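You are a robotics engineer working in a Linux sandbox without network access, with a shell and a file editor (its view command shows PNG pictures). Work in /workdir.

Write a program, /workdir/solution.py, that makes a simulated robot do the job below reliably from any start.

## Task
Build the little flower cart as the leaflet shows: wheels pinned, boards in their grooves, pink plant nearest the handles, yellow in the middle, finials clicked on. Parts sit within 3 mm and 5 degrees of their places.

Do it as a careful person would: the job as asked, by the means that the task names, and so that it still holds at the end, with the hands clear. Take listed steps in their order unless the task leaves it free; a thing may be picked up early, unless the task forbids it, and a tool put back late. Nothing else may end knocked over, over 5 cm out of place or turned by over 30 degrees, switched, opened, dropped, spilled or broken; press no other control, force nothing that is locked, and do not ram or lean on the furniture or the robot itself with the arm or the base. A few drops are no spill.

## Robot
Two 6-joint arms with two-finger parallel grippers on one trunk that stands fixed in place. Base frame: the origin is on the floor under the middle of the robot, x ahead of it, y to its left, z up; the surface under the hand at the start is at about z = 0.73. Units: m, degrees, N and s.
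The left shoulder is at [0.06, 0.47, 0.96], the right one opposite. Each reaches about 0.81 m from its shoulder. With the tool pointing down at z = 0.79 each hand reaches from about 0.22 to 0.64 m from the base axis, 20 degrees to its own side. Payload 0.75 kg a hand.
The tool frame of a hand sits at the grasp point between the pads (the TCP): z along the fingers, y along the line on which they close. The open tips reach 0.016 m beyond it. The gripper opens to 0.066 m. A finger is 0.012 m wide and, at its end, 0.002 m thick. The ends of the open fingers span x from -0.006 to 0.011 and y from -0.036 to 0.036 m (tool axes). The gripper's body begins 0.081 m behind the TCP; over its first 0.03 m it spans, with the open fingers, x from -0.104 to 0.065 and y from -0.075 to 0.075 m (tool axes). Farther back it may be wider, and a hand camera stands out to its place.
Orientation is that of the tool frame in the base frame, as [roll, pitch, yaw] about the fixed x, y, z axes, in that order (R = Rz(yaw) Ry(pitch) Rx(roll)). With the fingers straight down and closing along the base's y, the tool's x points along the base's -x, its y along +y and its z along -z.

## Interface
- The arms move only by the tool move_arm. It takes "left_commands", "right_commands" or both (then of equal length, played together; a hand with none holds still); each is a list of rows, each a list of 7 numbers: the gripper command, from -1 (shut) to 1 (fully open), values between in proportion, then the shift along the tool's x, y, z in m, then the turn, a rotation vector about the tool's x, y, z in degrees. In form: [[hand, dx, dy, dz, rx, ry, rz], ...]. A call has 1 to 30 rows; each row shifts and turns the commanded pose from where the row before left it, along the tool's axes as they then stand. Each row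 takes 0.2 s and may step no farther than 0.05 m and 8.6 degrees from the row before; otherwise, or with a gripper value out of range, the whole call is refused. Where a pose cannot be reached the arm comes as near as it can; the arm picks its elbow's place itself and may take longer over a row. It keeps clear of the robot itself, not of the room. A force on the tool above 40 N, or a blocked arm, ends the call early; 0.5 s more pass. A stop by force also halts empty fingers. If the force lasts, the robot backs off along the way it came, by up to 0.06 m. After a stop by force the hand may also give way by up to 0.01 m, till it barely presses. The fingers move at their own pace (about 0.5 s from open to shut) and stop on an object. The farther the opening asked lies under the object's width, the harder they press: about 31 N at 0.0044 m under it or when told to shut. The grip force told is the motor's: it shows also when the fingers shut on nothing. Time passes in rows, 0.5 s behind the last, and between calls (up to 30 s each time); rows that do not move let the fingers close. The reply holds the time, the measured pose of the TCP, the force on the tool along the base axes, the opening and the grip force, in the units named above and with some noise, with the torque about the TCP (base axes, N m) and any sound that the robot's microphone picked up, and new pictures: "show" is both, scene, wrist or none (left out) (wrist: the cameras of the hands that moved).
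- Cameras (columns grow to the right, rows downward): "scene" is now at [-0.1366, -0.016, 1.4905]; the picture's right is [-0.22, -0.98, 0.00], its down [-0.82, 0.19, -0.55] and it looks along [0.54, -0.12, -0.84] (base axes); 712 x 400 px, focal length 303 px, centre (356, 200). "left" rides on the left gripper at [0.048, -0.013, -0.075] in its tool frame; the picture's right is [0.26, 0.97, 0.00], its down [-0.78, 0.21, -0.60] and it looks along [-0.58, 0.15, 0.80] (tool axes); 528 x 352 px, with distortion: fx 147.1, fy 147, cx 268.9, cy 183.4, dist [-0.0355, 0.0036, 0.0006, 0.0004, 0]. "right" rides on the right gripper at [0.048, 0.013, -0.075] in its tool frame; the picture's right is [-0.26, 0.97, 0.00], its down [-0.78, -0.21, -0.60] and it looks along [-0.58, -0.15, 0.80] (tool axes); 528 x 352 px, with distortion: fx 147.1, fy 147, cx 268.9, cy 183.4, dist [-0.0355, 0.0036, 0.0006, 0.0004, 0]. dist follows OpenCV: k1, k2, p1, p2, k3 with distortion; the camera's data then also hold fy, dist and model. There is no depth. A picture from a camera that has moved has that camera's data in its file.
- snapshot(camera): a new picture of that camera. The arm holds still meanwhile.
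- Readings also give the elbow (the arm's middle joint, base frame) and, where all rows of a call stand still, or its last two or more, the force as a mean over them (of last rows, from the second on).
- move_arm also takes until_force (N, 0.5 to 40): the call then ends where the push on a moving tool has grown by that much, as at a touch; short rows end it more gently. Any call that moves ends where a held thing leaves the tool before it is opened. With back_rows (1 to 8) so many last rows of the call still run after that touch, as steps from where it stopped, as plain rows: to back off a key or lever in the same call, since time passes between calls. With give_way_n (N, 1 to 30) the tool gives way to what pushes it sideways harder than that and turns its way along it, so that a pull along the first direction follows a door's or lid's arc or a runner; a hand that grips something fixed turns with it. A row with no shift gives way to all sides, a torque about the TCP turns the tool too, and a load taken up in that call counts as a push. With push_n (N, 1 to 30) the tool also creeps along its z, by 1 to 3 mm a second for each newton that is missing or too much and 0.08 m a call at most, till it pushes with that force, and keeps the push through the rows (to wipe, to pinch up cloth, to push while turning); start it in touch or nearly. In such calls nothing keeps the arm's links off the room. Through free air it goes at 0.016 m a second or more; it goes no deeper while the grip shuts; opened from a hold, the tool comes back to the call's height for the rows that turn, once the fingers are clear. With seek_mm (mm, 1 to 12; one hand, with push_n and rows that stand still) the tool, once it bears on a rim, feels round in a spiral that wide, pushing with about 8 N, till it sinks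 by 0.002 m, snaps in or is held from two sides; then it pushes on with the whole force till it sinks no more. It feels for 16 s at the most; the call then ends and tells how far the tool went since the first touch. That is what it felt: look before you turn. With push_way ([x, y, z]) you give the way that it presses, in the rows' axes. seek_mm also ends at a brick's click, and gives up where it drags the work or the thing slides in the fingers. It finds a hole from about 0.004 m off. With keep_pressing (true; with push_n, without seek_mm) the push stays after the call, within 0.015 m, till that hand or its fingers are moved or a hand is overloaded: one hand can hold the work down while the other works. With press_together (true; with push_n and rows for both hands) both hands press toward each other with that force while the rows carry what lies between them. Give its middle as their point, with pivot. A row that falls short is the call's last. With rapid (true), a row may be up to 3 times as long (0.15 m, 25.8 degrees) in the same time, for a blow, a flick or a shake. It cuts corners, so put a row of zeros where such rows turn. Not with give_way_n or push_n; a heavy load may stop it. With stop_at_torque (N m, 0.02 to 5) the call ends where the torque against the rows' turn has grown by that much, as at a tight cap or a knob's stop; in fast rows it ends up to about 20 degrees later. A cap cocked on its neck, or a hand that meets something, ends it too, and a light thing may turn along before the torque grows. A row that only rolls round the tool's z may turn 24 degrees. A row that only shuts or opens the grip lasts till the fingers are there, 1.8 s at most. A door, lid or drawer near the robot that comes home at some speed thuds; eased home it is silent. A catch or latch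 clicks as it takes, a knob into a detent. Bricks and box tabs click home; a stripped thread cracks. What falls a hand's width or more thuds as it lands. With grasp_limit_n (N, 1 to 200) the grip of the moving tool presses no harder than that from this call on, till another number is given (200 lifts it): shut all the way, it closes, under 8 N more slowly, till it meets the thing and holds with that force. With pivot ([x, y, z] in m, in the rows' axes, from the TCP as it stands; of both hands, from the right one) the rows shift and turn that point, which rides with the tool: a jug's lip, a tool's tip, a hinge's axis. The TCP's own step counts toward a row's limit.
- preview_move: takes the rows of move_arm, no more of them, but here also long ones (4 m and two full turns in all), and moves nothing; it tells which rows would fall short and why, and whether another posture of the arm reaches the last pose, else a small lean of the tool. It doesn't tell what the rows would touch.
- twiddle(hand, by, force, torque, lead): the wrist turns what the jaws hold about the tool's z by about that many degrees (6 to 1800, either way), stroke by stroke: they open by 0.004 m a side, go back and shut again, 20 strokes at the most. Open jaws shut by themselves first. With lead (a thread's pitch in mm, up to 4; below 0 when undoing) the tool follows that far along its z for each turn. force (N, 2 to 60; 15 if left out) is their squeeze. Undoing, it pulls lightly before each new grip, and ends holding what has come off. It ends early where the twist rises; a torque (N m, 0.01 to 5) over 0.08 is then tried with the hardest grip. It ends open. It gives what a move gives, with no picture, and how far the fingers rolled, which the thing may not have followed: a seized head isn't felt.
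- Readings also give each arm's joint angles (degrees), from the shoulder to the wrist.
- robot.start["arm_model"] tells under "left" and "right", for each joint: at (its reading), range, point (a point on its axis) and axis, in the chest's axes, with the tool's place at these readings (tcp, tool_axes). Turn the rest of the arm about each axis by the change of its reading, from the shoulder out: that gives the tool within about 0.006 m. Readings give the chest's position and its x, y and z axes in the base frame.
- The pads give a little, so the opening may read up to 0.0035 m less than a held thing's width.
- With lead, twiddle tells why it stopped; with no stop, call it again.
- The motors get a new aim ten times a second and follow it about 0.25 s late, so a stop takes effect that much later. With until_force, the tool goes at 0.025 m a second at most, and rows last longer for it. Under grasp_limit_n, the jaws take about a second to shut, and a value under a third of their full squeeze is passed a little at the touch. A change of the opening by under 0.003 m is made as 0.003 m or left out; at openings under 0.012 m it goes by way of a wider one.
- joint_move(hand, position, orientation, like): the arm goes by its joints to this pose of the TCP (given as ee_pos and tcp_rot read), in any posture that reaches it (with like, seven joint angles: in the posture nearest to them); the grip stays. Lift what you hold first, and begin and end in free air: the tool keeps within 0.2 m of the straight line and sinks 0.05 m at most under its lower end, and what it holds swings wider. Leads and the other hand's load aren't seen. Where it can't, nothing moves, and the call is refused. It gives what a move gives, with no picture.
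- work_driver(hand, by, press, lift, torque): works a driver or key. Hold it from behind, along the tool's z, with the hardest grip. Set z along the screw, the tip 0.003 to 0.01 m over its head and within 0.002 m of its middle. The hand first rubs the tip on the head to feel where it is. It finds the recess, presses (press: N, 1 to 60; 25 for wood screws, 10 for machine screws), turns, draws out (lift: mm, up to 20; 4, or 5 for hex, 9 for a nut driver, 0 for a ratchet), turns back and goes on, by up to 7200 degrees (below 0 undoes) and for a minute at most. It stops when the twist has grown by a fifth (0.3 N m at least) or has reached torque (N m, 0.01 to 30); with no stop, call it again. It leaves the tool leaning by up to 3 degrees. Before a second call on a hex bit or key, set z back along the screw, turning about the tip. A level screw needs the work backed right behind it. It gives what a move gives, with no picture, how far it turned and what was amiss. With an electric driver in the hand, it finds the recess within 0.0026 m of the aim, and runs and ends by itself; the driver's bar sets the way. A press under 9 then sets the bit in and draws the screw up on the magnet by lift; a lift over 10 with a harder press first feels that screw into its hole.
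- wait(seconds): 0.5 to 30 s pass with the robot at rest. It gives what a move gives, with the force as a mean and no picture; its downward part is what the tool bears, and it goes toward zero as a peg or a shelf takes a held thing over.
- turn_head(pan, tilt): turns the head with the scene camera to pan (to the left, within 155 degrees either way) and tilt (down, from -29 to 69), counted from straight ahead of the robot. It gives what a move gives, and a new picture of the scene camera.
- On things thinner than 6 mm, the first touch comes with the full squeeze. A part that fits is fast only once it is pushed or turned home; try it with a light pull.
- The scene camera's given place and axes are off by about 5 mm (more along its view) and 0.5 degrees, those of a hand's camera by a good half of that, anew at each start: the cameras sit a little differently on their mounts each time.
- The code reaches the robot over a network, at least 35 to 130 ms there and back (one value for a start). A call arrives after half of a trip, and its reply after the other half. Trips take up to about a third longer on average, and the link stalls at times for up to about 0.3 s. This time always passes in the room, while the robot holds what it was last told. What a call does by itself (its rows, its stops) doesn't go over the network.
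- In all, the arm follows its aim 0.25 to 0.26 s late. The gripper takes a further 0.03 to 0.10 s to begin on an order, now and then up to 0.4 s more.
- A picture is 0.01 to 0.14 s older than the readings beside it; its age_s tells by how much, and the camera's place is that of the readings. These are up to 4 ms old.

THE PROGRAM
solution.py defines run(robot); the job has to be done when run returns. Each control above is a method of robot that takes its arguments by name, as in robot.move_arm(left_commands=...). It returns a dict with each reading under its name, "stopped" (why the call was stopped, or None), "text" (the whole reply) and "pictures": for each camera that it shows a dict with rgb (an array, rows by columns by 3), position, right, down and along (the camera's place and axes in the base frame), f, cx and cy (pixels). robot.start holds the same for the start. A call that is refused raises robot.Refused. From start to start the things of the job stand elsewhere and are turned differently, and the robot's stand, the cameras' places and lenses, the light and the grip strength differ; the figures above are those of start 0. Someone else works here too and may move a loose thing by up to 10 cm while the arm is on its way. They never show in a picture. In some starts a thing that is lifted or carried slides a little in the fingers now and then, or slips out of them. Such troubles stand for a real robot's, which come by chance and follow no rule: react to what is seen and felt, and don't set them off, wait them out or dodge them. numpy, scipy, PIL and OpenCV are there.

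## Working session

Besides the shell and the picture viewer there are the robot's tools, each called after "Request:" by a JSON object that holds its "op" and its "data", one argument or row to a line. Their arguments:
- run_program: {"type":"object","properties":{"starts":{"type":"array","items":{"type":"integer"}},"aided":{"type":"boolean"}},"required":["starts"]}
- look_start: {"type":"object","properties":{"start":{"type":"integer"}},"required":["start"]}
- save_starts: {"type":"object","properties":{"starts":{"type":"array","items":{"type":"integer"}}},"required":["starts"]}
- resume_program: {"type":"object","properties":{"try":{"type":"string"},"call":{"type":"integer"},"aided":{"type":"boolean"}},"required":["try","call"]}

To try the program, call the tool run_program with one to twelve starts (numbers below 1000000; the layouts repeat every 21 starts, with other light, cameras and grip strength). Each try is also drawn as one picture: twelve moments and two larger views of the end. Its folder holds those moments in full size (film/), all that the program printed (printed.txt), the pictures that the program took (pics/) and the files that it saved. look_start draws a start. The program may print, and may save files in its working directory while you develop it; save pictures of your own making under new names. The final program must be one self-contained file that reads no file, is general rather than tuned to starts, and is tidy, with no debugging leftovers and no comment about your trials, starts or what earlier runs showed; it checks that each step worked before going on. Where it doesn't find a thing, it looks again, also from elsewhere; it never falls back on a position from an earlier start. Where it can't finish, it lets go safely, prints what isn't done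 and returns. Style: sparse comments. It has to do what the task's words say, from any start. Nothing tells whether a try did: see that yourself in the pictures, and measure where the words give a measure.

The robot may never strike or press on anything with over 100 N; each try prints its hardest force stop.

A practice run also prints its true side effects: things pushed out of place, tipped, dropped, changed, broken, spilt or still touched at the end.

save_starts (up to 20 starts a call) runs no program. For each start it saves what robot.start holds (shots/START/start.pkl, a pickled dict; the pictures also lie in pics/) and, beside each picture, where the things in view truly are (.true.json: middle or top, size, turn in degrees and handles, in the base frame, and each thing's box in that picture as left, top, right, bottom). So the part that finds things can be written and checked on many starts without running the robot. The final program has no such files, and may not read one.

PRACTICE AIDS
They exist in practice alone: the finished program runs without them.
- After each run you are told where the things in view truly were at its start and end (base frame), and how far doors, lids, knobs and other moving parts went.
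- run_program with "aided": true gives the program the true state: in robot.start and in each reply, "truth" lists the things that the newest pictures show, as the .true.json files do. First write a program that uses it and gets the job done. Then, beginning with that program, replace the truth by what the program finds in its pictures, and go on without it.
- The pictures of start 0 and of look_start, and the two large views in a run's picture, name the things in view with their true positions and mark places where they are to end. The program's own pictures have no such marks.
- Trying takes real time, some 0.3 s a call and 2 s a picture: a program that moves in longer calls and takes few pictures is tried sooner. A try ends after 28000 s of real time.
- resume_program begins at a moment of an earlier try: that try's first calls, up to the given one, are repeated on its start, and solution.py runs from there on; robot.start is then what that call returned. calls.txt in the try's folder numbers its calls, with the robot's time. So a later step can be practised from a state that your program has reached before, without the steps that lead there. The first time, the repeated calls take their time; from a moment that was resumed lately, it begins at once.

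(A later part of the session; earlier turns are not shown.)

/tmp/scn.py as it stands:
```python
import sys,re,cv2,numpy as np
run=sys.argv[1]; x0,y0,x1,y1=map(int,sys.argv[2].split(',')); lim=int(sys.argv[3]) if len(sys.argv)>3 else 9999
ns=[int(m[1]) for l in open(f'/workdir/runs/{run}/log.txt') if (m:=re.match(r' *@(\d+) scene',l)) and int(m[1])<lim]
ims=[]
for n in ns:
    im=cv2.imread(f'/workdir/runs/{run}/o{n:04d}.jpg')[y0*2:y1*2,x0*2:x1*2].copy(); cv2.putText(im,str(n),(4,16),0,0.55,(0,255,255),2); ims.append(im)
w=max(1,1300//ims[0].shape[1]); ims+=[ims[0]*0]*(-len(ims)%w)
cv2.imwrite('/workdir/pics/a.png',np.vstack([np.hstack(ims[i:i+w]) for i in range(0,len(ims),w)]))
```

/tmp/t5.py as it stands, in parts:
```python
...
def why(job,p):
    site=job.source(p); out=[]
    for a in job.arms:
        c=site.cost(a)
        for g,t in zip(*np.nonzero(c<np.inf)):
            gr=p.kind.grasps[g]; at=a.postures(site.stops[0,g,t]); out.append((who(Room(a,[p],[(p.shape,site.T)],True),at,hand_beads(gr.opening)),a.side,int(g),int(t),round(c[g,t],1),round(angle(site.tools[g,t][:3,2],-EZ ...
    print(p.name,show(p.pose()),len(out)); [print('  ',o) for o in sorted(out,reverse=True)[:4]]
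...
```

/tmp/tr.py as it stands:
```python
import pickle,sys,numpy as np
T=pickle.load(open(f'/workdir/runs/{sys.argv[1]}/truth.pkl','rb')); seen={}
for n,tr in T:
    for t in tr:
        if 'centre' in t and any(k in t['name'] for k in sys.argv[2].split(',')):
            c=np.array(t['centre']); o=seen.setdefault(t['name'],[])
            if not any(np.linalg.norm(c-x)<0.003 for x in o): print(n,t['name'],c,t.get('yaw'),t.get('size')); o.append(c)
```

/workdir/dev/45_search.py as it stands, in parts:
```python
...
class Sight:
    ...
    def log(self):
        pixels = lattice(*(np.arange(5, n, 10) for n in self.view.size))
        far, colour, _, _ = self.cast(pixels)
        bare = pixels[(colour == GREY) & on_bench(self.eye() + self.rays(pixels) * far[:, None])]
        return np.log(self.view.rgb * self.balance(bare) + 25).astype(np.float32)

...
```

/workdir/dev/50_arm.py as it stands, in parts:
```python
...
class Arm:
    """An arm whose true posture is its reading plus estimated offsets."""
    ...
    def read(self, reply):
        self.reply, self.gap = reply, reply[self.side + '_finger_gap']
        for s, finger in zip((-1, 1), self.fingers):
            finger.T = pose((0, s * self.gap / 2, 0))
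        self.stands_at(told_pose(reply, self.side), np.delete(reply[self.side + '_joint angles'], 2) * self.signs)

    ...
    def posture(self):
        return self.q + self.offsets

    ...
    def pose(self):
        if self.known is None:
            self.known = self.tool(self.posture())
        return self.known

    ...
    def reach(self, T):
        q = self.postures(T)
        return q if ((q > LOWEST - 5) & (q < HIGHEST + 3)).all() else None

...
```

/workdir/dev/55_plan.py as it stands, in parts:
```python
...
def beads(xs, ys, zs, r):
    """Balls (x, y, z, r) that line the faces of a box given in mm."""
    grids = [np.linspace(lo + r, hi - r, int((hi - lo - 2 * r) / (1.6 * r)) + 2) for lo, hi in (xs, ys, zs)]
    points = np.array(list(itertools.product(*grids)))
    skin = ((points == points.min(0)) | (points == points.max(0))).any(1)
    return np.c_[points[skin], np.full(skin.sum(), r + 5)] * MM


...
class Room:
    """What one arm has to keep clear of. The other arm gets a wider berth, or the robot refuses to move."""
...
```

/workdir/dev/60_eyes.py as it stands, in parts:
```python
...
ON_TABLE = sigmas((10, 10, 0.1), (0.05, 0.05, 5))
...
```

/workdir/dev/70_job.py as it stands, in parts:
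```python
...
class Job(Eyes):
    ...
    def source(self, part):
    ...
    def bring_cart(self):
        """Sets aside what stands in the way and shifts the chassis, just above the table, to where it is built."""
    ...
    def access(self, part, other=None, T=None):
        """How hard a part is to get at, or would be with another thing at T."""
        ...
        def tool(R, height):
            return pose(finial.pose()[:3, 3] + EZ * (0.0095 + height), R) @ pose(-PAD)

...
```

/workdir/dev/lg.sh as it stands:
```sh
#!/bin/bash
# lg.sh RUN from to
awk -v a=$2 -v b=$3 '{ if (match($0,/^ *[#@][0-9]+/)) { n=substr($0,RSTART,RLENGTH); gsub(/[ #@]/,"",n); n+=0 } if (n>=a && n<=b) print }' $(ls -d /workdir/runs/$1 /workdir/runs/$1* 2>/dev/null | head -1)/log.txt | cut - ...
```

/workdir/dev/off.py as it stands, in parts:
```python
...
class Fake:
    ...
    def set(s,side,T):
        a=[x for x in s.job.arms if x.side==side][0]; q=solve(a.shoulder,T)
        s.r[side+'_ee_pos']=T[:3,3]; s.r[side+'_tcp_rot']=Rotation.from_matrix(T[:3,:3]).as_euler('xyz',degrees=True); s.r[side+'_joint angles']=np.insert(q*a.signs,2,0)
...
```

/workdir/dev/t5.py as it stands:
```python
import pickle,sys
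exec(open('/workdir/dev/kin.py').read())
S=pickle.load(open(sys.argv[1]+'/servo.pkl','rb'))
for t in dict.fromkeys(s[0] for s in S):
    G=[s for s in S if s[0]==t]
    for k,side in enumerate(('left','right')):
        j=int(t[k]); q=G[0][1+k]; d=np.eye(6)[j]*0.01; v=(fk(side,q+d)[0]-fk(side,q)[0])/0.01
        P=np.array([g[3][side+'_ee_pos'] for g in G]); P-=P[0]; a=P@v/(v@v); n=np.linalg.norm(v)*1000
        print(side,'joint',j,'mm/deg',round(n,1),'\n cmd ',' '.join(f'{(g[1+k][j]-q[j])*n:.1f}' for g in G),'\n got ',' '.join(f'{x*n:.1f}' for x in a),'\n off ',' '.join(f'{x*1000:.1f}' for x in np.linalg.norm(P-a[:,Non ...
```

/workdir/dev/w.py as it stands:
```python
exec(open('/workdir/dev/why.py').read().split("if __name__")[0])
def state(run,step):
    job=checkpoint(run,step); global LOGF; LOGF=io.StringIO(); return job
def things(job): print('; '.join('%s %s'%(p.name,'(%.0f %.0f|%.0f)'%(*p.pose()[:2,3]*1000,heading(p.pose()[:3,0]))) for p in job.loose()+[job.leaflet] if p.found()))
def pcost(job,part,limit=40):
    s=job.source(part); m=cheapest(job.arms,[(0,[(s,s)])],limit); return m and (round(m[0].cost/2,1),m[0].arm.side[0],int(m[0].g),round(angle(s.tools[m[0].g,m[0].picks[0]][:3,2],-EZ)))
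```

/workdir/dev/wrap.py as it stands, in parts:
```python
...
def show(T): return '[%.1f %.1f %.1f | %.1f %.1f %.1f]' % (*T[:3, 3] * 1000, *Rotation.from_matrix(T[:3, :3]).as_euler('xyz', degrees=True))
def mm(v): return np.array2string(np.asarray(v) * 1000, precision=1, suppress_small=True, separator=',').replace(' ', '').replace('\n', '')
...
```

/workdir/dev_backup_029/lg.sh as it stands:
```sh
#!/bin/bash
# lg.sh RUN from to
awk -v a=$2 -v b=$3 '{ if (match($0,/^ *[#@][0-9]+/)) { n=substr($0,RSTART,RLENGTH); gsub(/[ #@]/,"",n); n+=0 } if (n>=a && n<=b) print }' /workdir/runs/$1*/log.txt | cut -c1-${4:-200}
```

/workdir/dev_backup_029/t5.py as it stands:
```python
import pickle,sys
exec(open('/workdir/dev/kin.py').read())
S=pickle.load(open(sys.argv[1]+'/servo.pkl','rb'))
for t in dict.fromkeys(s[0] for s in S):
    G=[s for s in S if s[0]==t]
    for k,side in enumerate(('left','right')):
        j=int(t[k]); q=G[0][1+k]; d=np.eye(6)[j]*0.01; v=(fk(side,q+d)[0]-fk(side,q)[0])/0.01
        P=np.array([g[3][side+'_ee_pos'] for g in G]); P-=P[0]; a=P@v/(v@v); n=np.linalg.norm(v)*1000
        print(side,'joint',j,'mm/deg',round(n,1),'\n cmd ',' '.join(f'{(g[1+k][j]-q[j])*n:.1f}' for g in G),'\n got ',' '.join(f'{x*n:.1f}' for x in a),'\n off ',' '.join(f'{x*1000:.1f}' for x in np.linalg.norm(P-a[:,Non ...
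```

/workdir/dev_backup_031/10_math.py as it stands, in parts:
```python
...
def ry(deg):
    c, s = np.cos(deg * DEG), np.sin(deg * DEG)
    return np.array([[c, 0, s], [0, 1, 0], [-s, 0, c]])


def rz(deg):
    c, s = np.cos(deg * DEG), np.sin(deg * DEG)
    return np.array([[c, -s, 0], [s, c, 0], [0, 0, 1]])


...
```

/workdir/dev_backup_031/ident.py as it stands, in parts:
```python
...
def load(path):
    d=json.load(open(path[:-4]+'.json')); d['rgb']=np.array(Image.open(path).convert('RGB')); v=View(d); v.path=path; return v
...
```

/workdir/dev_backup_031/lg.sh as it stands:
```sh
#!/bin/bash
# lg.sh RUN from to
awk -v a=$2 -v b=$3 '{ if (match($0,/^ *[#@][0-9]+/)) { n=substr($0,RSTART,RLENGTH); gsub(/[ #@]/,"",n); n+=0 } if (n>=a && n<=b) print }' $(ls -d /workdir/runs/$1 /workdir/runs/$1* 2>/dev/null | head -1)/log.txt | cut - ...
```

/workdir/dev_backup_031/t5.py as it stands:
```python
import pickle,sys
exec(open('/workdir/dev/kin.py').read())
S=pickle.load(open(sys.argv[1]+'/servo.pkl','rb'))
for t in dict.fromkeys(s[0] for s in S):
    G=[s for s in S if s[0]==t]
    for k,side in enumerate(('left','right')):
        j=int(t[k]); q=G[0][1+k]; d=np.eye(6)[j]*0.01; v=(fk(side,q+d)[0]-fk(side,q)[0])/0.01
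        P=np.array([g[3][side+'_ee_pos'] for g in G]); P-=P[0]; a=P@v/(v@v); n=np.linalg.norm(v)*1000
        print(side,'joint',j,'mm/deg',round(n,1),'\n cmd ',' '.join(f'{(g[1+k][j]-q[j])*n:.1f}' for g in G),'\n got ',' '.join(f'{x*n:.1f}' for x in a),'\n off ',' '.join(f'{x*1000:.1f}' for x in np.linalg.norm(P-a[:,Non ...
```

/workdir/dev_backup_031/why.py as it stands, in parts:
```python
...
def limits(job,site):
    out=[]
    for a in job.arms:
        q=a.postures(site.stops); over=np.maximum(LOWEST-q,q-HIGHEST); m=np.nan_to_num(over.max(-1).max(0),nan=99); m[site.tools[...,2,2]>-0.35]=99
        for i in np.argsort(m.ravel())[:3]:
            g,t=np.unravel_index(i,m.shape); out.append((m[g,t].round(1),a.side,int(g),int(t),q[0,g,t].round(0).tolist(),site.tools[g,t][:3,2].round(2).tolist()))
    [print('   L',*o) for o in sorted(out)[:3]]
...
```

View /workdir/pics/a.png

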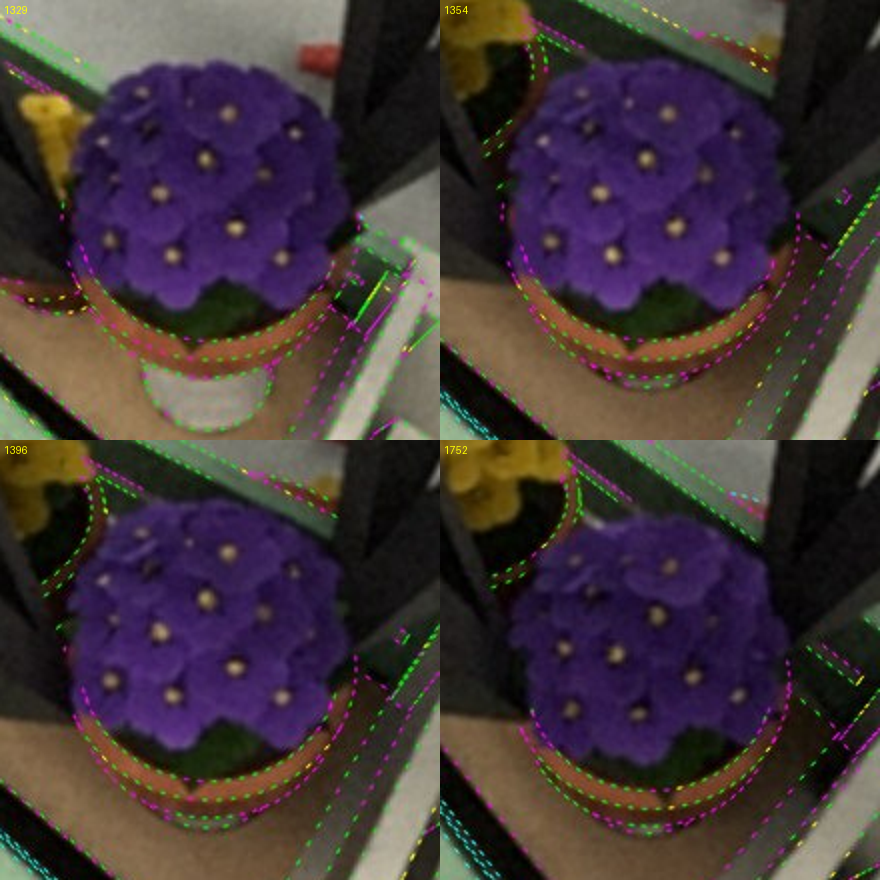

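```bash
cd /workdir && cat > /tmp/pl.py <<'EOF'
import glob,re,sys
rows=[]
for f in sorted(glob.glob('/workdir/runs/03[0-9]_*/log.txt')):
    cur=None
    for l in open(f):
        m=re.search(r'TAKE (.*) (left|right) cost \S+ g(\d+) .* tilt (\d+) (\d+)',l)
        if m: cur=[m[1],m[2][0],int(m[3]),[],0,0] if sys.argv[1] in m[1] else None
        if cur is None: continue
        if 'doubt' in l: cur[3].append(float(l.split()[-1]))
        if 'touch' in l: cur[4]+=1
        if 'watch' in l: cur[5]=l.split()[3]
        if 'RELEASED' in l: rows.append((cur[0][:6],cur[1],cur[2],cur[3][0],cur[4],cur[5])); cur=None
import itertools
for k,g in itertools.groupby(sorted(rows),key=lambda r:r[:3]): print(k,' '.join('%.2f/%d%s'%(r[3],r[4],'w' if r[5]=='2' else '') for r in g))
EOF
python /tmp/pl.py plant; dev/lg.sh 032_start17 780 857 200 | grep -v "measure\|touch" | head -24;  dev/lg.sh 032_start14 600 665 200 | grep -v "measure\|touch" | head -20
```

```text
('pink p', 'l', 0) 0.73/2w 0.84/2w
('pink p', 'r', 2) 0.62/1w 0.63/2w 0.63/2w 0.63/2w 0.64/1w 0.64/2w 0.64/2w 0.65/3w 0.66/2w 0.67/2w 0.70/2w 0.73/2w 0.76/2w 0.78/2w 0.78/2w 0.84/2w
('purple', 'l', 2) 3.21/9w
('purple', 'r', 0) 0.60/2w 0.61/2w 0.66/2w 0.69/1w 0.73/2w 0.76/2w 0.77/2w 0.77/2w 0.77/2w 0.78/2w 0.82/2w 0.84/2w 0.85/2w 0.85/2w 0.90/2w 0.91/2w 1.24/29w
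('yellow', 'r', 0) 0.59/2w 0.61/1w 0.62/2w 0.63/2w 0.64/2w 0.65/2w 0.67/2w 0.69/2w 0.70/2w 0.73/2w 0.73/2w 0.76/2 0.77/2 0.82/2w 0.86/2 0.95/3 0.96/11w 1.62/2w
  @780 scene: (wheel 0.74) (board 0.65) (canopy 0.34) (chassi 0.53) (pink 0.67) (yellow 0.54) (purple 0.56) (finial 0.00) (finial 0.13)
#780 952s TAKE pink plant right cost 0.4 g2 skew 0 [320.4 -262.2 730.0 | -0.0 0.0 40.0] tilt 15 15
  @789 right: f0.98 wheelR 1.00/109~0.6 chassi 0.82/108~1.0 pink 0.83/69~0.2 purple 0.98/16~0.5 wheel 0.76/12~0.9 wheel 0.82/23~1.0 side 0.61/8~1.0 side 0.57/21~1.0 tail 0.94/24~1.3 ; (pink 0.66)
#798 984s gap 44.4
  @793 right: f0.94 wheelR 0.97/88~0.6 chassi 0.82/95~0.6 pink 0.91/75~0.4 purple 0.93/11~0.5 wheel 0.55/14~0.6 wheel 0.67/30~0.5 side 0.52/7~0.5 side 0.48/14~0.6 tail 0.89/24~0.6 ; (pink 0.59)
#810 1002s TRUTH pink potted plant [274.,-266.,753.] 96.0
#810 1002s find pink plant [307.7 -264.9 746.6 | -0.0 79.0 -179.5]
  @810 scene: (wheel 0.74) (board 0.66) (canopy 0.77) (chassi 0.54) (yellow 0.54) (purple 0.56) (finial 0.41) (finial 0.21) pink 0.65/19~1.3 ; (pink 0.49)
  @811 scene: (wheel 0.74) (board 0.66) (canopy 0.77) (chassi 0.54) (pink 0.49) (yellow 0.54) (purple 0.56) (finial 0.42) (finial 0.22)
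#815 1012s find pink plant [309.9 -260.3 746.6 | -0.0 79.0 -172.7]
  @815 right: f1.00 wheelR 0.98/122~0.6 !chassi 0.27/12~0.4 !pink 0.20/59~0.1 yellow 0.80/33~0.3 pole 0.80/20~0.5 pole 0.94/18~0.6 ; pink 0.54/60~0.2 ; (pink 0.43)
#815 1012s RECOVER no hand can get at the pink plant
  @820 scene: (wheel 0.75) (board 0.66) (canopy 0.77) (chassi 0.54) (pink 0.52) (yellow 0.54) (purple 0.56) (finial 0.41) (finial 0.23)
  @821 scene: (wheel 0.75) (board 0.66) (canopy 0.77) (chassi 0.54) (pink 0.52) (yellow 0.55) (purple 0.56) (finial 0.41) (finial 0.23)
#821 1024s RECOVER no hand can get at the pink plant
  @824 scene: (wheel 0.75) (board 0.66) (canopy 0.77) (chassi 0.54) (pink 0.52) (yellow 0.54) (purple 0.56) (finial 0.42) (finial 0.22)
  @825 scene: (wheel 0.75) (board 0.66) (canopy 0.77) (chassi 0.54) (pink 0.52) (yellow 0.54) (purple 0.56) (finial 0.41) (finial 0.22)
#825 1029s RECOVER no hand can get at the pink plant
  @828 scene: (wheel 0.74) (board 0.66) (canopy 0.77) (chassi 0.54) (pink 0.52) (yellow 0.54) (purple 0.56) (finial 0.42) (finial 0.22)
  @829 scene: (wheel 0.75) (board 0.66) (canopy 0.77) (chassi 0.54) (pink 0.52) (yellow 0.55) (purple 0.56) (finial 0.41) (finial 0.22)
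#829 1034s RECOVER no hand can get at the pink plant
  @832 scene: (wheel 0.74) (board 0.66) (canopy 0.77) (chassi 0.54) (pink 0.52) (yellow 0.55) (purple 0.56) (finial 0.42) (finial 0.23)
  @833 scene: (wheel 0.75) (board 0.66) (canopy 0.77) (chassi 0.54) (pink 0.52) (yellow 0.54) (purple 0.56) (finial 0.42) (finial 0.22)
#833 1038s RECOVER no hand can get at the pink plant
  @600 right: {no 0.57>0.58} chassi 0.62/371~0.5 !wheel 0.00/0~1.3 !wheel 0.42/138~0.9 ; {no 0.54>0.54} linch 0.54/19~0.0 ;
  @602 left: chassi 0.68/452~0.2 wheel 0.78/7~0.3 wheel 0.51/24~0.1 ; linch 0.90/6~0.2 ;
  @610 right: f0.98 {no 0.64>0.68} chassi 0.68/383~0.4 pink 0.82/13~0.4 !wheel 0.41/91~0.2 ; {no 0.19>0.68} !linch 0.19/20~0.1 ; (linch 0.38)
  @612 left: f0.92 {no 0.65>0.67} chassi 0.65/457~0.2 wheel 0.95/7~0.2 !pole 0.24/15~0.1 wheel 0.71/24~0.2 ; linch 0.73/17~0.1 ; (linch 0.47)
#616 796s RELEASED linch pin [[0.,0.,0.]] [40.0 -80.7 45.0 | -0.1 -0.1 -90.0]
#616 796s STEP 5 cpu 115
#617 796s find finial False
  @617 scene: (wheel 0.59) (board 0.37) (canopy 0.53) (chassi 0.40) (pink 0.59) (yellow 0.49) (purple 0.11) (finial 0.26) (linch 0.18)
#617 796s RECOVER no hand can get at the linch pin
#624 812s find finial False
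  @624 scene: (wheel 0.72) (board 0.37) (canopy 0.55) (chassi 0.61) (pink 0.60) (yellow 0.50) (purple 0.52) (finial 0.26) (linch 0.18)
#625 812s find finial False
  @625 scene: (wheel 0.73) (board 0.37) (canopy 0.56) (chassi 0.61) (pink 0.60) (yellow 0.50) (purple 0.52) (finial 0.25) (linch 0.17)
#625 812s RECOVER no hand can get at the linch pin
#628 817s find finial False
  @628 scene: (wheel 0.72) (board 0.37) (canopy 0.56) (chassi 0.61) (pink 0.60) (yellow 0.50) (purple 0.52) (finial 0.25) (linch 0.17)
#629 817s find finial False
  @629 scene: (wheel 0.73) (board 0.37) (canopy 0.56) (chassi 0.61) (pink 0.60) (yellow 0.50) (purple 0.52) (finial 0.25) (linch 0.18)
#629 817s RECOVER no hand can get at the linch pin
#632 822s find finial False
```

```bash
cd /workdir && cat /tmp/t5.py | head -30; cat > /tmp/a.py <<'EOF'
exec(open('/workdir/dev/w.py').read())
job=state('032_start14',5); things(job)
p=[p for p in job.parts if p.name=='linch pin' and p.parent is None][0]; print(show(p.pose()))
t=time.time(); print(pcost(job,p), job.access(p), time.time()-t); why(job,p); limits(job,job.source(p))
job=state('032_start17',9); things(job)
p=job.parts[2]; p.set(None,pose((0.3099,-0.2603,0.7466),rz(-172.7)@ry(79)),ON_TABLE/10)
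print(pcost(job,p), job.access(p)); why(job,p); limits(job,job.source(p))
EOF
OMP_NUM_THREADS=1 python /tmp/a.py; python /tmp/tr.py 032_start19 pink; grep -n "TAKE" runs/032_start19/log.txt | cut -c1-120 | head -12
```

```text
exec(open('/workdir/dev/off.py').read())
import warnings; warnings.simplefilter('ignore')
def who(room,q,balls):
    _,pl,T=chain(room.arm.shoulder,q); P=np.r_[put(T,balls[:,:3]),np.linspace(pl[2],pl[3],8)]; r=np.r_[balls[:,3],np.full(8,.05)]
    g=[(gaps([b],P,r).min(),NAMES.get(id(b[0]),'?'),gaps([b],P,r).argmin()) for b in room.bodies]+[((P[:,2]-r).min()-TABLE,'table',(P[:,2]-r).argmin())]; g.sort()
    a,n,i=g[0]; return round(a*1000,1),n,mm(balls[i,:3]) if i<len(balls) else 'fore'
def why(job,p):
    site=job.source(p); out=[]
    for a in job.arms:
        c=site.cost(a)
        for g,t in zip(*np.nonzero(c<np.inf)):
            gr=p.kind.grasps[g]; at=a.postures(site.stops[0,g,t]); out.append((who(Room(a,[p],[(p.shape,site.T)],True),at,hand_beads(gr.opening)),a.side,int(g),int(t),round(c[g,t],1),round(angle(site.tools[g,t][:3,2],-EZ))))
    print(p.name,show(p.pose()),len(out)); [print('  ',o) for o in sorted(out,reverse=True)[:4]]
job=from_truth(5); job.canopy.T=None; why(job,job.parts[5])
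for s,far in ((9,(663,-218)),(16,(693,-229))):
    job=from_truth(s); print(show(job.racks[0].T))
    for p in job.parts:
        if p.name=='wheel': p.T=None
    why(job,[p for p in job.parts if p.name=='linch pin' and p.parent is None and p.T[0,3]>0.6][0])
wheel rack (555 -265|-94); board rack (488 318|-108); canopy (668 184|90); chassis (353 2|-90); pink plant (320 -261|40); yellow plant (385 -436|1); purple plant (420 -280|30); finial (322 243|-40); linch pin (673 -155|-98); leaflet (743 -7|0)
[672.8 -155.3 735.7 | -179.3 90.0 -98.2]
None 99 0.11000561714172363
linch pin [672.8 -155.3 735.7 | -179.3 90.0 -98.2] 12
   ((np.float64(-4.8), 'table', '[8.4,12.7,16.]'), 'right', 26, 33, np.float64(1.2), 37)
   ((np.float64(-4.8), 'table', '[-1.6,-12.7,16.]'), 'right', 25, 15, np.float64(1.5), 37)
   ((np.float64(-5.4), 'table', '[8.4,12.7,16.]'), 'right', 28, 33, np.float64(1.8), 43)
   ((np.float64(-5.4), 'table', '[-1.6,-12.7,16.]'), 'right', 27, 15, np.float64(1.8), 43)
   L -3.4 right 27 15 [24.0, 63.0, 57.0, 35.0, 22.0, 85.0] [0.5, 0.46, -0.73]
   L -3.4 right 28 33 [24.0, 63.0, 57.0, 34.0, 22.0, -93.0] [0.5, 0.46, -0.73]
   L -3.4 right 29 14 [22.0, 63.0, 65.0, 94.0, 20.0, 20.0] [0.57, 0.59, -0.57]
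wheel rack (599 -289|-89); board rack (404 294|-75); canopy (672 187|90); chassis (351 2|-89); pink plant (320 -262|40); yellow plant (470 -410|0); purple plant (474 -168|0); finial (541 286|52); finial (684 375|-134); leaflet (745 114|0)
None 99
pink plant [309.9 -260.3 746.6 | 0.0 79.0 -172.7] 57
   ((np.float64(-13.8), 'PLINTH', '[54.,21.,-83.]'), 'right', 7, 18, np.float64(1.4), 24)
   ((np.float64(-15.7), 'PLINTH', '[54.,21.,-83.]'), 'right', 7, 19, np.float64(0.7), 26)
   ((np.float64(-16.9), 'PLINTH', '[-93.,-17.,-107.]'), 'right', 8, 0, np.float64(1.2), 24)
   ((np.float64(-17.7), 'PLINTH', '[54.,21.,-83.]'), 'right', 7, 20, np.float64(0.6), 30)
   L -35.4 right 8 4 [71.0, 31.0, 127.0, -50.0, 56.0, -91.0] [0.51, -0.47, -0.73]
   L -35.3 right 7 22 [71.0, 31.0, 126.0, -50.0, 56.0, 88.0] [0.51, -0.47, -0.73]
   L -32.9 right 7 21 [68.0, 26.0, 131.0, -52.0, 47.0, 93.0] [0.48, -0.35, -0.81]
10 pink potted plant [ 0.341 -0.248  0.766] -172.0 [0.046, 0.046, 0.072]
90 pink potted plant [ 0.264 -0.29   0.753] 118.0 [0.046, 0.046, 0.072]
1096 pink potted plant [ 0.272 -0.379  0.784] 170.0 [0.046, 0.046, 0.072]
1107 pink potted plant [ 0.272 -0.377  0.766] 170.0 [0.046, 0.046, 0.072]
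1130 pink potted plant [0.347 0.057 0.874] -80.0 [0.046, 0.046, 0.072]
1144 pink potted plant [0.347 0.056 0.832] -81.0 [0.046, 0.046, 0.072]
1166 pink potted plant [0.346 0.056 0.824] -81.0 [0.046, 0.046, 0.072]
27:#43 115s TAKE purple plant right cost 0.0 g0 skew 0 [381.3 -156.8 730.0 | 0.0 0.0 0.5] tilt 0 0
33:#81 159s TAKE chassis left cost 0.1 g7 skew 0 [431.0 92.7 730.0 | 0.0 -0.0 33.3] tilt 0 0
40:#128 216s TAKE chassis right cost 0.3 g2 skew 0 [390.0 46.2 730.0 | 0.0 -0.0 -28.5] tilt 15 15
50:#184 283s TAKE wheel right cost 0.2 g0 skew 0 [553.6 -210.0 781.9 | 90.3 0.0 -92.7] tilt 0 10
70:#242 340s TAKE wheel right cost 0.5 g1 skew 8 [613.9 -213.0 781.9 | 90.2 0.0 -93.0] tilt 13 0
99:#324 453s TAKE linch pin right cost 3.1 g25 skew 0 [580.2 -120.8 735.7 | 2.0 90.0 -4.0] tilt 22 22
105:#364 514s TAKE linch pin right cost 4.6 g1 skew 0 [340.2 -222.9 735.7 | 160.1 -90.0 0.0] tilt 34 56
127:#444 622s TAKE linch pin right cost 0.8 g8 skew 0 [433.0 -38.0 775.0 | 0.1 0.0 129.6] tilt 0 0
145:#515 693s TAKE wheel rack right cost 0.5 g7 skew 0 [585.9 -256.0 730.0 | 0.0 0.0 -94.3] tilt 0 0
149:#546 730s TAKE linch pin right cost 5.5 g1 skew 0 [703.2 -260.5 735.7 | 179.8 90.0 50.4] tilt 34 56
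172:#622 829s TAKE tail board left cost 0.7 g0 skew 0 [525.3 351.5 755.0 | -0.3 -0.1 -99.2] tilt 0 0
204:#742 961s TAKE side board left cost 0.2 g0 skew 0 [427.8 367.8 755.1 | -0.5 -0.1 -99.3] tilt 0 0
```

```bash
cd /workdir && dev/lg.sh 032_start19 0 92 230; python /tmp/scn.py 032_start19 300,170,560,330 190
```

```text
#0 0s STEP 0 cpu 0
#10 22s TRUTH side board [473.,359.,755.] -99.0
#10 22s TRUTH cart wheel [608.,-214.,782.] -93.0
#10 22s TRUTH canopy pole [601.,-324.,813.] -93.0
#10 22s find wheel rack [551.3 -260.1 730.0 | -0.0 0.0 -93.7]
#10 22s find board rack [452.7 353.4 730.0 | -0.0 -0.0 -99.6]
#10 22s find canopy [647.3 179.1 730.0 | -0.0 0.0 89.5]
#10 22s find chassis [408.3 89.8 730.0 | 0.0 0.0 32.8]
#10 22s find pink plant [320.9 -250.8 730.0 | 0.0 0.0 0.0]
#10 22s find yellow plant [324.6 -316.3 730.0 | 0.0 0.0 0.0]
#10 22s find purple plant [357.5 -158.7 730.0 | 0.0 -0.0 -0.0]
#10 22s find finial [678.3 418.8 738.6 | -0.0 81.0 135.9]
#10 22s find finial [699.4 374.6 738.6 | 0.0 81.0 179.8]
  @10 scene: wheelR 0.95/58~2.3 ; (wheel 0.70) boardR 0.85/87~2.8 ; (board 0.51) canopy 0.92/223~3.5 ; (canopy 0.49) chassi 0.80/207~1.8 ; (chassi 0.61) pink 0.88/16~0.4 ; (pink 0.66) yellow 0.84/15~1.9 ; (yellow 0.53) purple 0.92
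#19 58s TRUTH ball finial [701.,426.,739.] -39.0
  @15 left: f0.95 boardR 0.70/125~25.6 canopy 0.90/163~26.2 chassi 0.73/406~24.9 pink 0.75/31~28.6 !purple 0.52/30~27.5 side 0.81/54~25.0 side 0.81/61~25.4 tail 0.78/25~25.5 ; (board 0.59) (canopy 0.47) (chassi 0.47) (pink 0.66) (
  @19 left: f0.97 boardR 0.60/173~9.2 canopy 0.96/79~10.4 side 0.85/73~9.7 side 0.80/119~9.2 tail 0.57/55~9.0 ;
  @23 left: f0.97 wheelR 0.82/33~1.3 boardR 0.66/196~1.0 canopy 0.98/136~0.9 chassi 0.80/248~1.2 purple 0.89/7~2.0 wheel 0.74/19~1.3 wheel 0.60/24~1.2 side 0.76/83~0.9 side 0.80/155~1.1 tail 0.76/92~1.0 ; (wheel 0.67) (purple 0.47
#35 96s TRUTH linch pin [573.,-122.,736.] 84.0
  @30 right: f0.99 wheelR 0.97/81~9.2 canopy 0.94/197~20.6 chassi 0.82/463~6.7 pink 0.90/21~8.5 !yellow 0.49/10~9.6 purple 0.91/22~6.6 wheel 0.65/50~9.8 pole 0.65/19~8.2 wheel 0.72/30~12.1 pole 0.89/20~10.0 ;
  @35 right: f0.93 wheelR 0.77/121~10.9 boardR 0.97/19~11.3 canopy 0.95/190~10.8 chassi 0.91/155~11.1 pink 0.71/46~12.0 purple 0.98/22~11.8 wheel 0.71/52~11.1 wheel 0.66/63~11.0 pole 0.87/30~10.9 side 0.74/11~11.5 tail 0.62/6~11.3
  @39 right: f0.99 wheelR 0.92/160~1.3 canopy 0.97/68~2.4 chassi 0.63/80~2.1 pink 0.94/30~1.3 purple 0.93/28~1.5 wheel 0.49/122~1.3 pole 0.98/64~1.0 wheel 0.88/74~1.3 ;
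#39 102s STEP 1 cpu 19
#43 115s find linch pin [579.1 -121.5 746.5 | -180.0 -0.0 -0.0]
#43 115s find linch pin False
  @43 scene: (wheel 0.70) (board 0.53) (canopy 0.54) (chassi 0.63) (pink 0.65) (yellow 0.53) (purple 0.54) (finial 0.18) (finial 0.13) linch 0.56/15~3.5 ; (linch 0.16) linch 0.59/14~1.0 ;
#43 115s TAKE purple plant right cost 0.0 g0 skew 0 [381.3 -156.8 730.0 | 0.0 0.0 0.5] tilt 0 0
  @49 right: f0.95 wheelR 0.96/68~2.3 canopy 0.96/147~3.8 chassi 0.77/106~2.7 pink 0.77/58~2.4 yellow 0.89/25~2.9 purple 0.85/44~2.1 pole 0.84/27~2.4 ; (purple 0.57)
#58 137s gap 44.4
  @54 right: f0.99 wheelR 0.96/57~0.3 canopy 0.96/142~0.3 chassi 0.86/90~0.3 pink 0.81/56~0.4 yellow 0.84/10~0.4 purple 0.90/50~0.3 pole 0.82/18~0.3 ; (purple 0.54)
  @66 right: canopy 0.98/94~1.7 chassi 0.75/174~1.5 pink 0.88/48~1.2 yellow 0.93/81~1.1 tail 0.80/8~2.2 ; purple 0.88/79~0.1 ;
  @81 right: f0.99 wheelR 1.00/7~0.5 boardR 0.86/10~1.2 canopy 0.97/106~1.1 chassi 0.69/243~0.8 pink 0.95/48~0.3 yellow 0.90/70~0.2 purple 0.70/45~0.3 side 0.55/9~1.2 side 0.70/13~1.2 tail 0.77/8~1.2 ;
#81 159s TAKE chassis left cost 0.1 g7 skew 0 [431.0 92.7 730.0 | 0.0 -0.0 33.3] tilt 0 0
#90 182s TRUTH pink potted plant [264.,-290.,753.] 118.0
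  @90 left: f0.99 wheelR 0.94/61~3.7 boardR 0.83/30~3.6 canopy 1.00/133~3.0 chassi 0.81/686~3.0 purple 0.79/13~3.2 wheel 0.59/47~3.2 wheel 0.64/54~3.3 pole 0.69/13~4.0 ; (chassi 0.51)
```

View /workdir/pics/a.png

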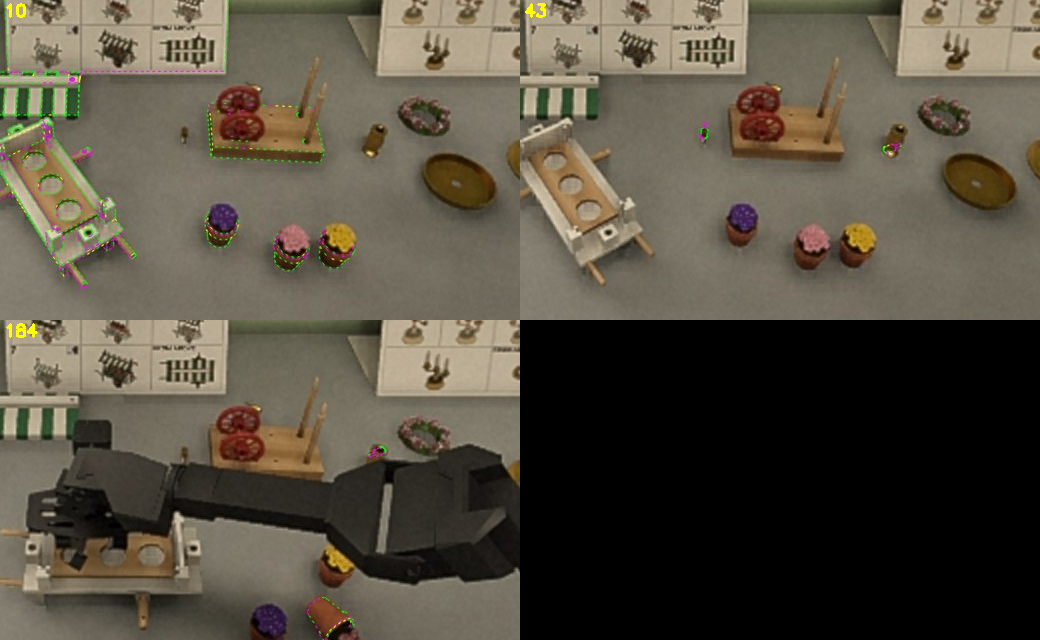

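```bash
cd /workdir && sed -n 76,90p runs/032_start19/calls.txt | cut -c1-200; cat > /tmp/a.py <<'EOF'
exec(open('/workdir/dev/w.py').read())
dry(); job=state('032_start19',1)
f=Arm.follow
def g(arm,ps):
    room=Room(arm); print('follow',arm.side,arm.load and arm.load.name,'start gap',who(room,arm.posture(),arm.beads()), show(arm.pose()))
    if arm.side=='right' and abs(ps[-1]-arm.reach(pose(arm.shoulder * (1, 1.17, 1) + (0.24, 0, 0.09), ry(180)))).max()<1:
        for q in ps[:14]: print('    ',mm(arm.tool(q)[:3,3]),q.round(0),who(room,q,arm.beads()))
    f(arm,ps)
Arm.follow=g
job.bring_cart(); things(job)
EOF
OMP_NUM_THREADS=1 python /tmp/a.py 2>&1 | sed 's/np.float64//g' | cut -c1-170 | head -40
```

```text
76 155.0 s joint_move
77 155.8 s joint_move
78 156.7 s joint_move
79 157.6 s joint_move
80 158.7 s wait
81 158.8 s snapshot
82 165.9 s move_arm
83 167.9 s move_arm
84 168.8 s joint_move
85 169.8 s move_arm
86 176.6 s move_arm
87 180.0 s move_arm
88 180.8 s joint_move
89 182.2 s wait
90 182.3 s snapshot
follow right None start gap ((15.7), 'WHEEL', '[-4.2,-33.6,8.9]') [564.6 -237.6 831.5 | 176.1 6.6 -21.0]
     [561.9,-238.8,847.6] [  24.   56.   40.    2.   91. -135.] ((18.5), 'POLE', '[7.9,60.,-40.]')
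     [558.8,-240.2,863.6] [  24.   54.   41.    2.   93. -135.] ((23.3), 'POLE', '[7.9,60.,-40.]')
     [555.3,-241.7,879.5] [  24.   52.   41.    2.   94. -135.] ((27.0), 'POLE', '[15.4,50.5,-19.5]')
     [551.4,-243.5,895.3] [  24.   50.   42.    2.   95. -135.] ((30.0), 'BEYOND', '[-8.8,-43.4,-3.5]')
     [547.1,-245.4,910.9] [  24.   48.   43.    2.   97. -135.] ((30.0), 'BEYOND', '[-8.8,-43.4,-3.5]')
     [542.3,-247.5,926.3] [  24.   46.   43.    2.   98. -135.] ((30.0), 'BEYOND', '[-8.8,-43.4,-3.5]')
     [537.2,-249.8,941.5] [  24.   45.   44.    2.   99. -135.] ((30.0), 'BEYOND', '[-8.8,-43.4,-3.5]')
     [537.3,-260.,947.7] [  23.   43.   45.    2.   99. -132.] ((30.0), 'BEYOND', '[-8.8,-43.4,-3.5]')
     [537.1,-270.2,953.7] [  22.   42.   47.    2.   99. -129.] ((30.0), 'BEYOND', '[-8.8,-43.4,-3.5]')
     [536.5,-280.3,959.6] [  21.   40.   49.    2.   98. -127.] ((30.0), 'BEYOND', '[-8.8,-43.4,-3.5]')
     [535.5,-290.4,965.3] [  20.   38.   50.    2.   98. -124.] ((30.0), 'BEYOND', '[-8.8,-43.4,-3.5]')
     [534.1,-300.5,971.] [  19.   37.   52.    2.   98. -121.] ((30.0), 'BEYOND', '[-8.8,-43.4,-3.5]')
     [532.4,-310.5,976.4] [  18.   35.   53.    2.   98. -118.] ((30.0), 'BEYOND', '[-8.8,-43.4,-3.5]')
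     [530.4,-320.5,981.7] [  17.   34.   55.    2.   97. -115.] ((30.0), 'BEYOND', '[-8.8,-43.4,-3.5]')
follow right None start gap ((30.0), 'BEYOND', '[-8.8,-43.4,-3.5]') [301.2 -548.9 1050.7 | 180.0 -0.1 179.9]
follow right purple plant start gap ((19.0), 'table', '[-3.4,-16.4,52.]') [383.9 -154.5 802.0 | 180.0 -0.0 -139.5]
follow right None start gap ((22.9), 'Ppurple', '[5.9,32.9,16.]') [262.2 -197.4 828.0 | 180.0 -0.0 -130.0]
     [271.2,-204.6,834.2] [ 51.  12. 121.   0.  46.   3.] ((21.6), 'Ppurple', '[5.9,32.9,16.]')
     [279.8,-212.1,840.5] [ 50.  11. 121.   0.  48.   2.] ((22.7), 'Ppurple', '[5.9,32.9,16.]')
     [288.2,-220.,846.7] [ 48.  10. 121.   0.  49.   2.] ((28.7), 'Ppurple', '[-1.6,32.9,16.]')
     [296.1,-228.3,853.] [ 46.   9. 121.   0.  50.   1.] ((30.0), 'BEYOND', '[-8.8,-43.4,-3.5]')
     [303.7,-236.9,859.3] [ 44.   9. 120.   0.  51.   0.] ((30.0), 'BEYOND', '[-8.8,-43.4,-3.5]')
     [310.8,-245.8,865.6] [ 42.   8. 120.   0.  52.  -0.] ((30.0), 'BEYOND', '[-8.8,-43.4,-3.5]')
     [317.6,-255.1,871.8] [ 40.   7. 120.   0.  53.  -1.] ((30.0), 'BEYOND', '[-8.8,-43.4,-3.5]')
     [323.9,-264.5,878.1] [ 38.   6. 120.   0.  54.  -1.] ((30.0), 'BEYOND', '[-8.8,-43.4,-3.5]')
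     [329.8,-274.3,884.4] [ 36.   5. 119.   0.  56.  -2.] ((30.0), 'BEYOND', '[-8.8,-43.4,-3.5]')
     [335.2,-284.2,890.7] [ 34.   4. 119.   0.  57.  -2.] ((30.0), 'BEYOND', '[-8.8,-43.4,-3.5]')
     [340.2,-294.4,897.] [ 32.   3. 119.   0.  58.  -3.] ((30.0), 'BEYOND', '[-8.8,-43.4,-3.5]')
     [344.7,-304.8,903.2] [ 30.   2. 119.   0.  59.  -4.] ((30.0), 'BEYOND', '[-8.8,-43.4,-3.5]')
     [348.7,-315.3,909.5] [ 28.   1. 118.   0.  60.  -4.] ((30.0), 'BEYOND', '[-8.8,-43.4,-3.5]')
     [352.2,-325.9,915.7] [ 26.   1. 118.   0.  61.  -5.] ((30.0), 'BEYOND', '[-8.8,-43.4,-3.5]')
follow left None start gap ((30.0), 'BEYOND', '[-8.8,-27.9,-3.5]') [297.3 555.1 1049.8 | -179.9 -0.4 -178.4]
follow left None start gap ((30.0), 'BEYOND', '[-8.8,-27.9,-3.5]') [365.2 55.7 844.0 | 180.0 -0.0 61.6]
follow right None start gap ((30.0), 'BEYOND', '[-8.8,-27.9,-3.5]') [300.0 -549.9 1050.0 | 180.0 -0.0 180.0]
wheel rack (580 -257|-93); board rack (472 358|-99); canopy (671 185|90); chassis (350 0|-90); pink plant (345 -250|8); yellow plant (349 -314|-0); purple plant (260 -200
```

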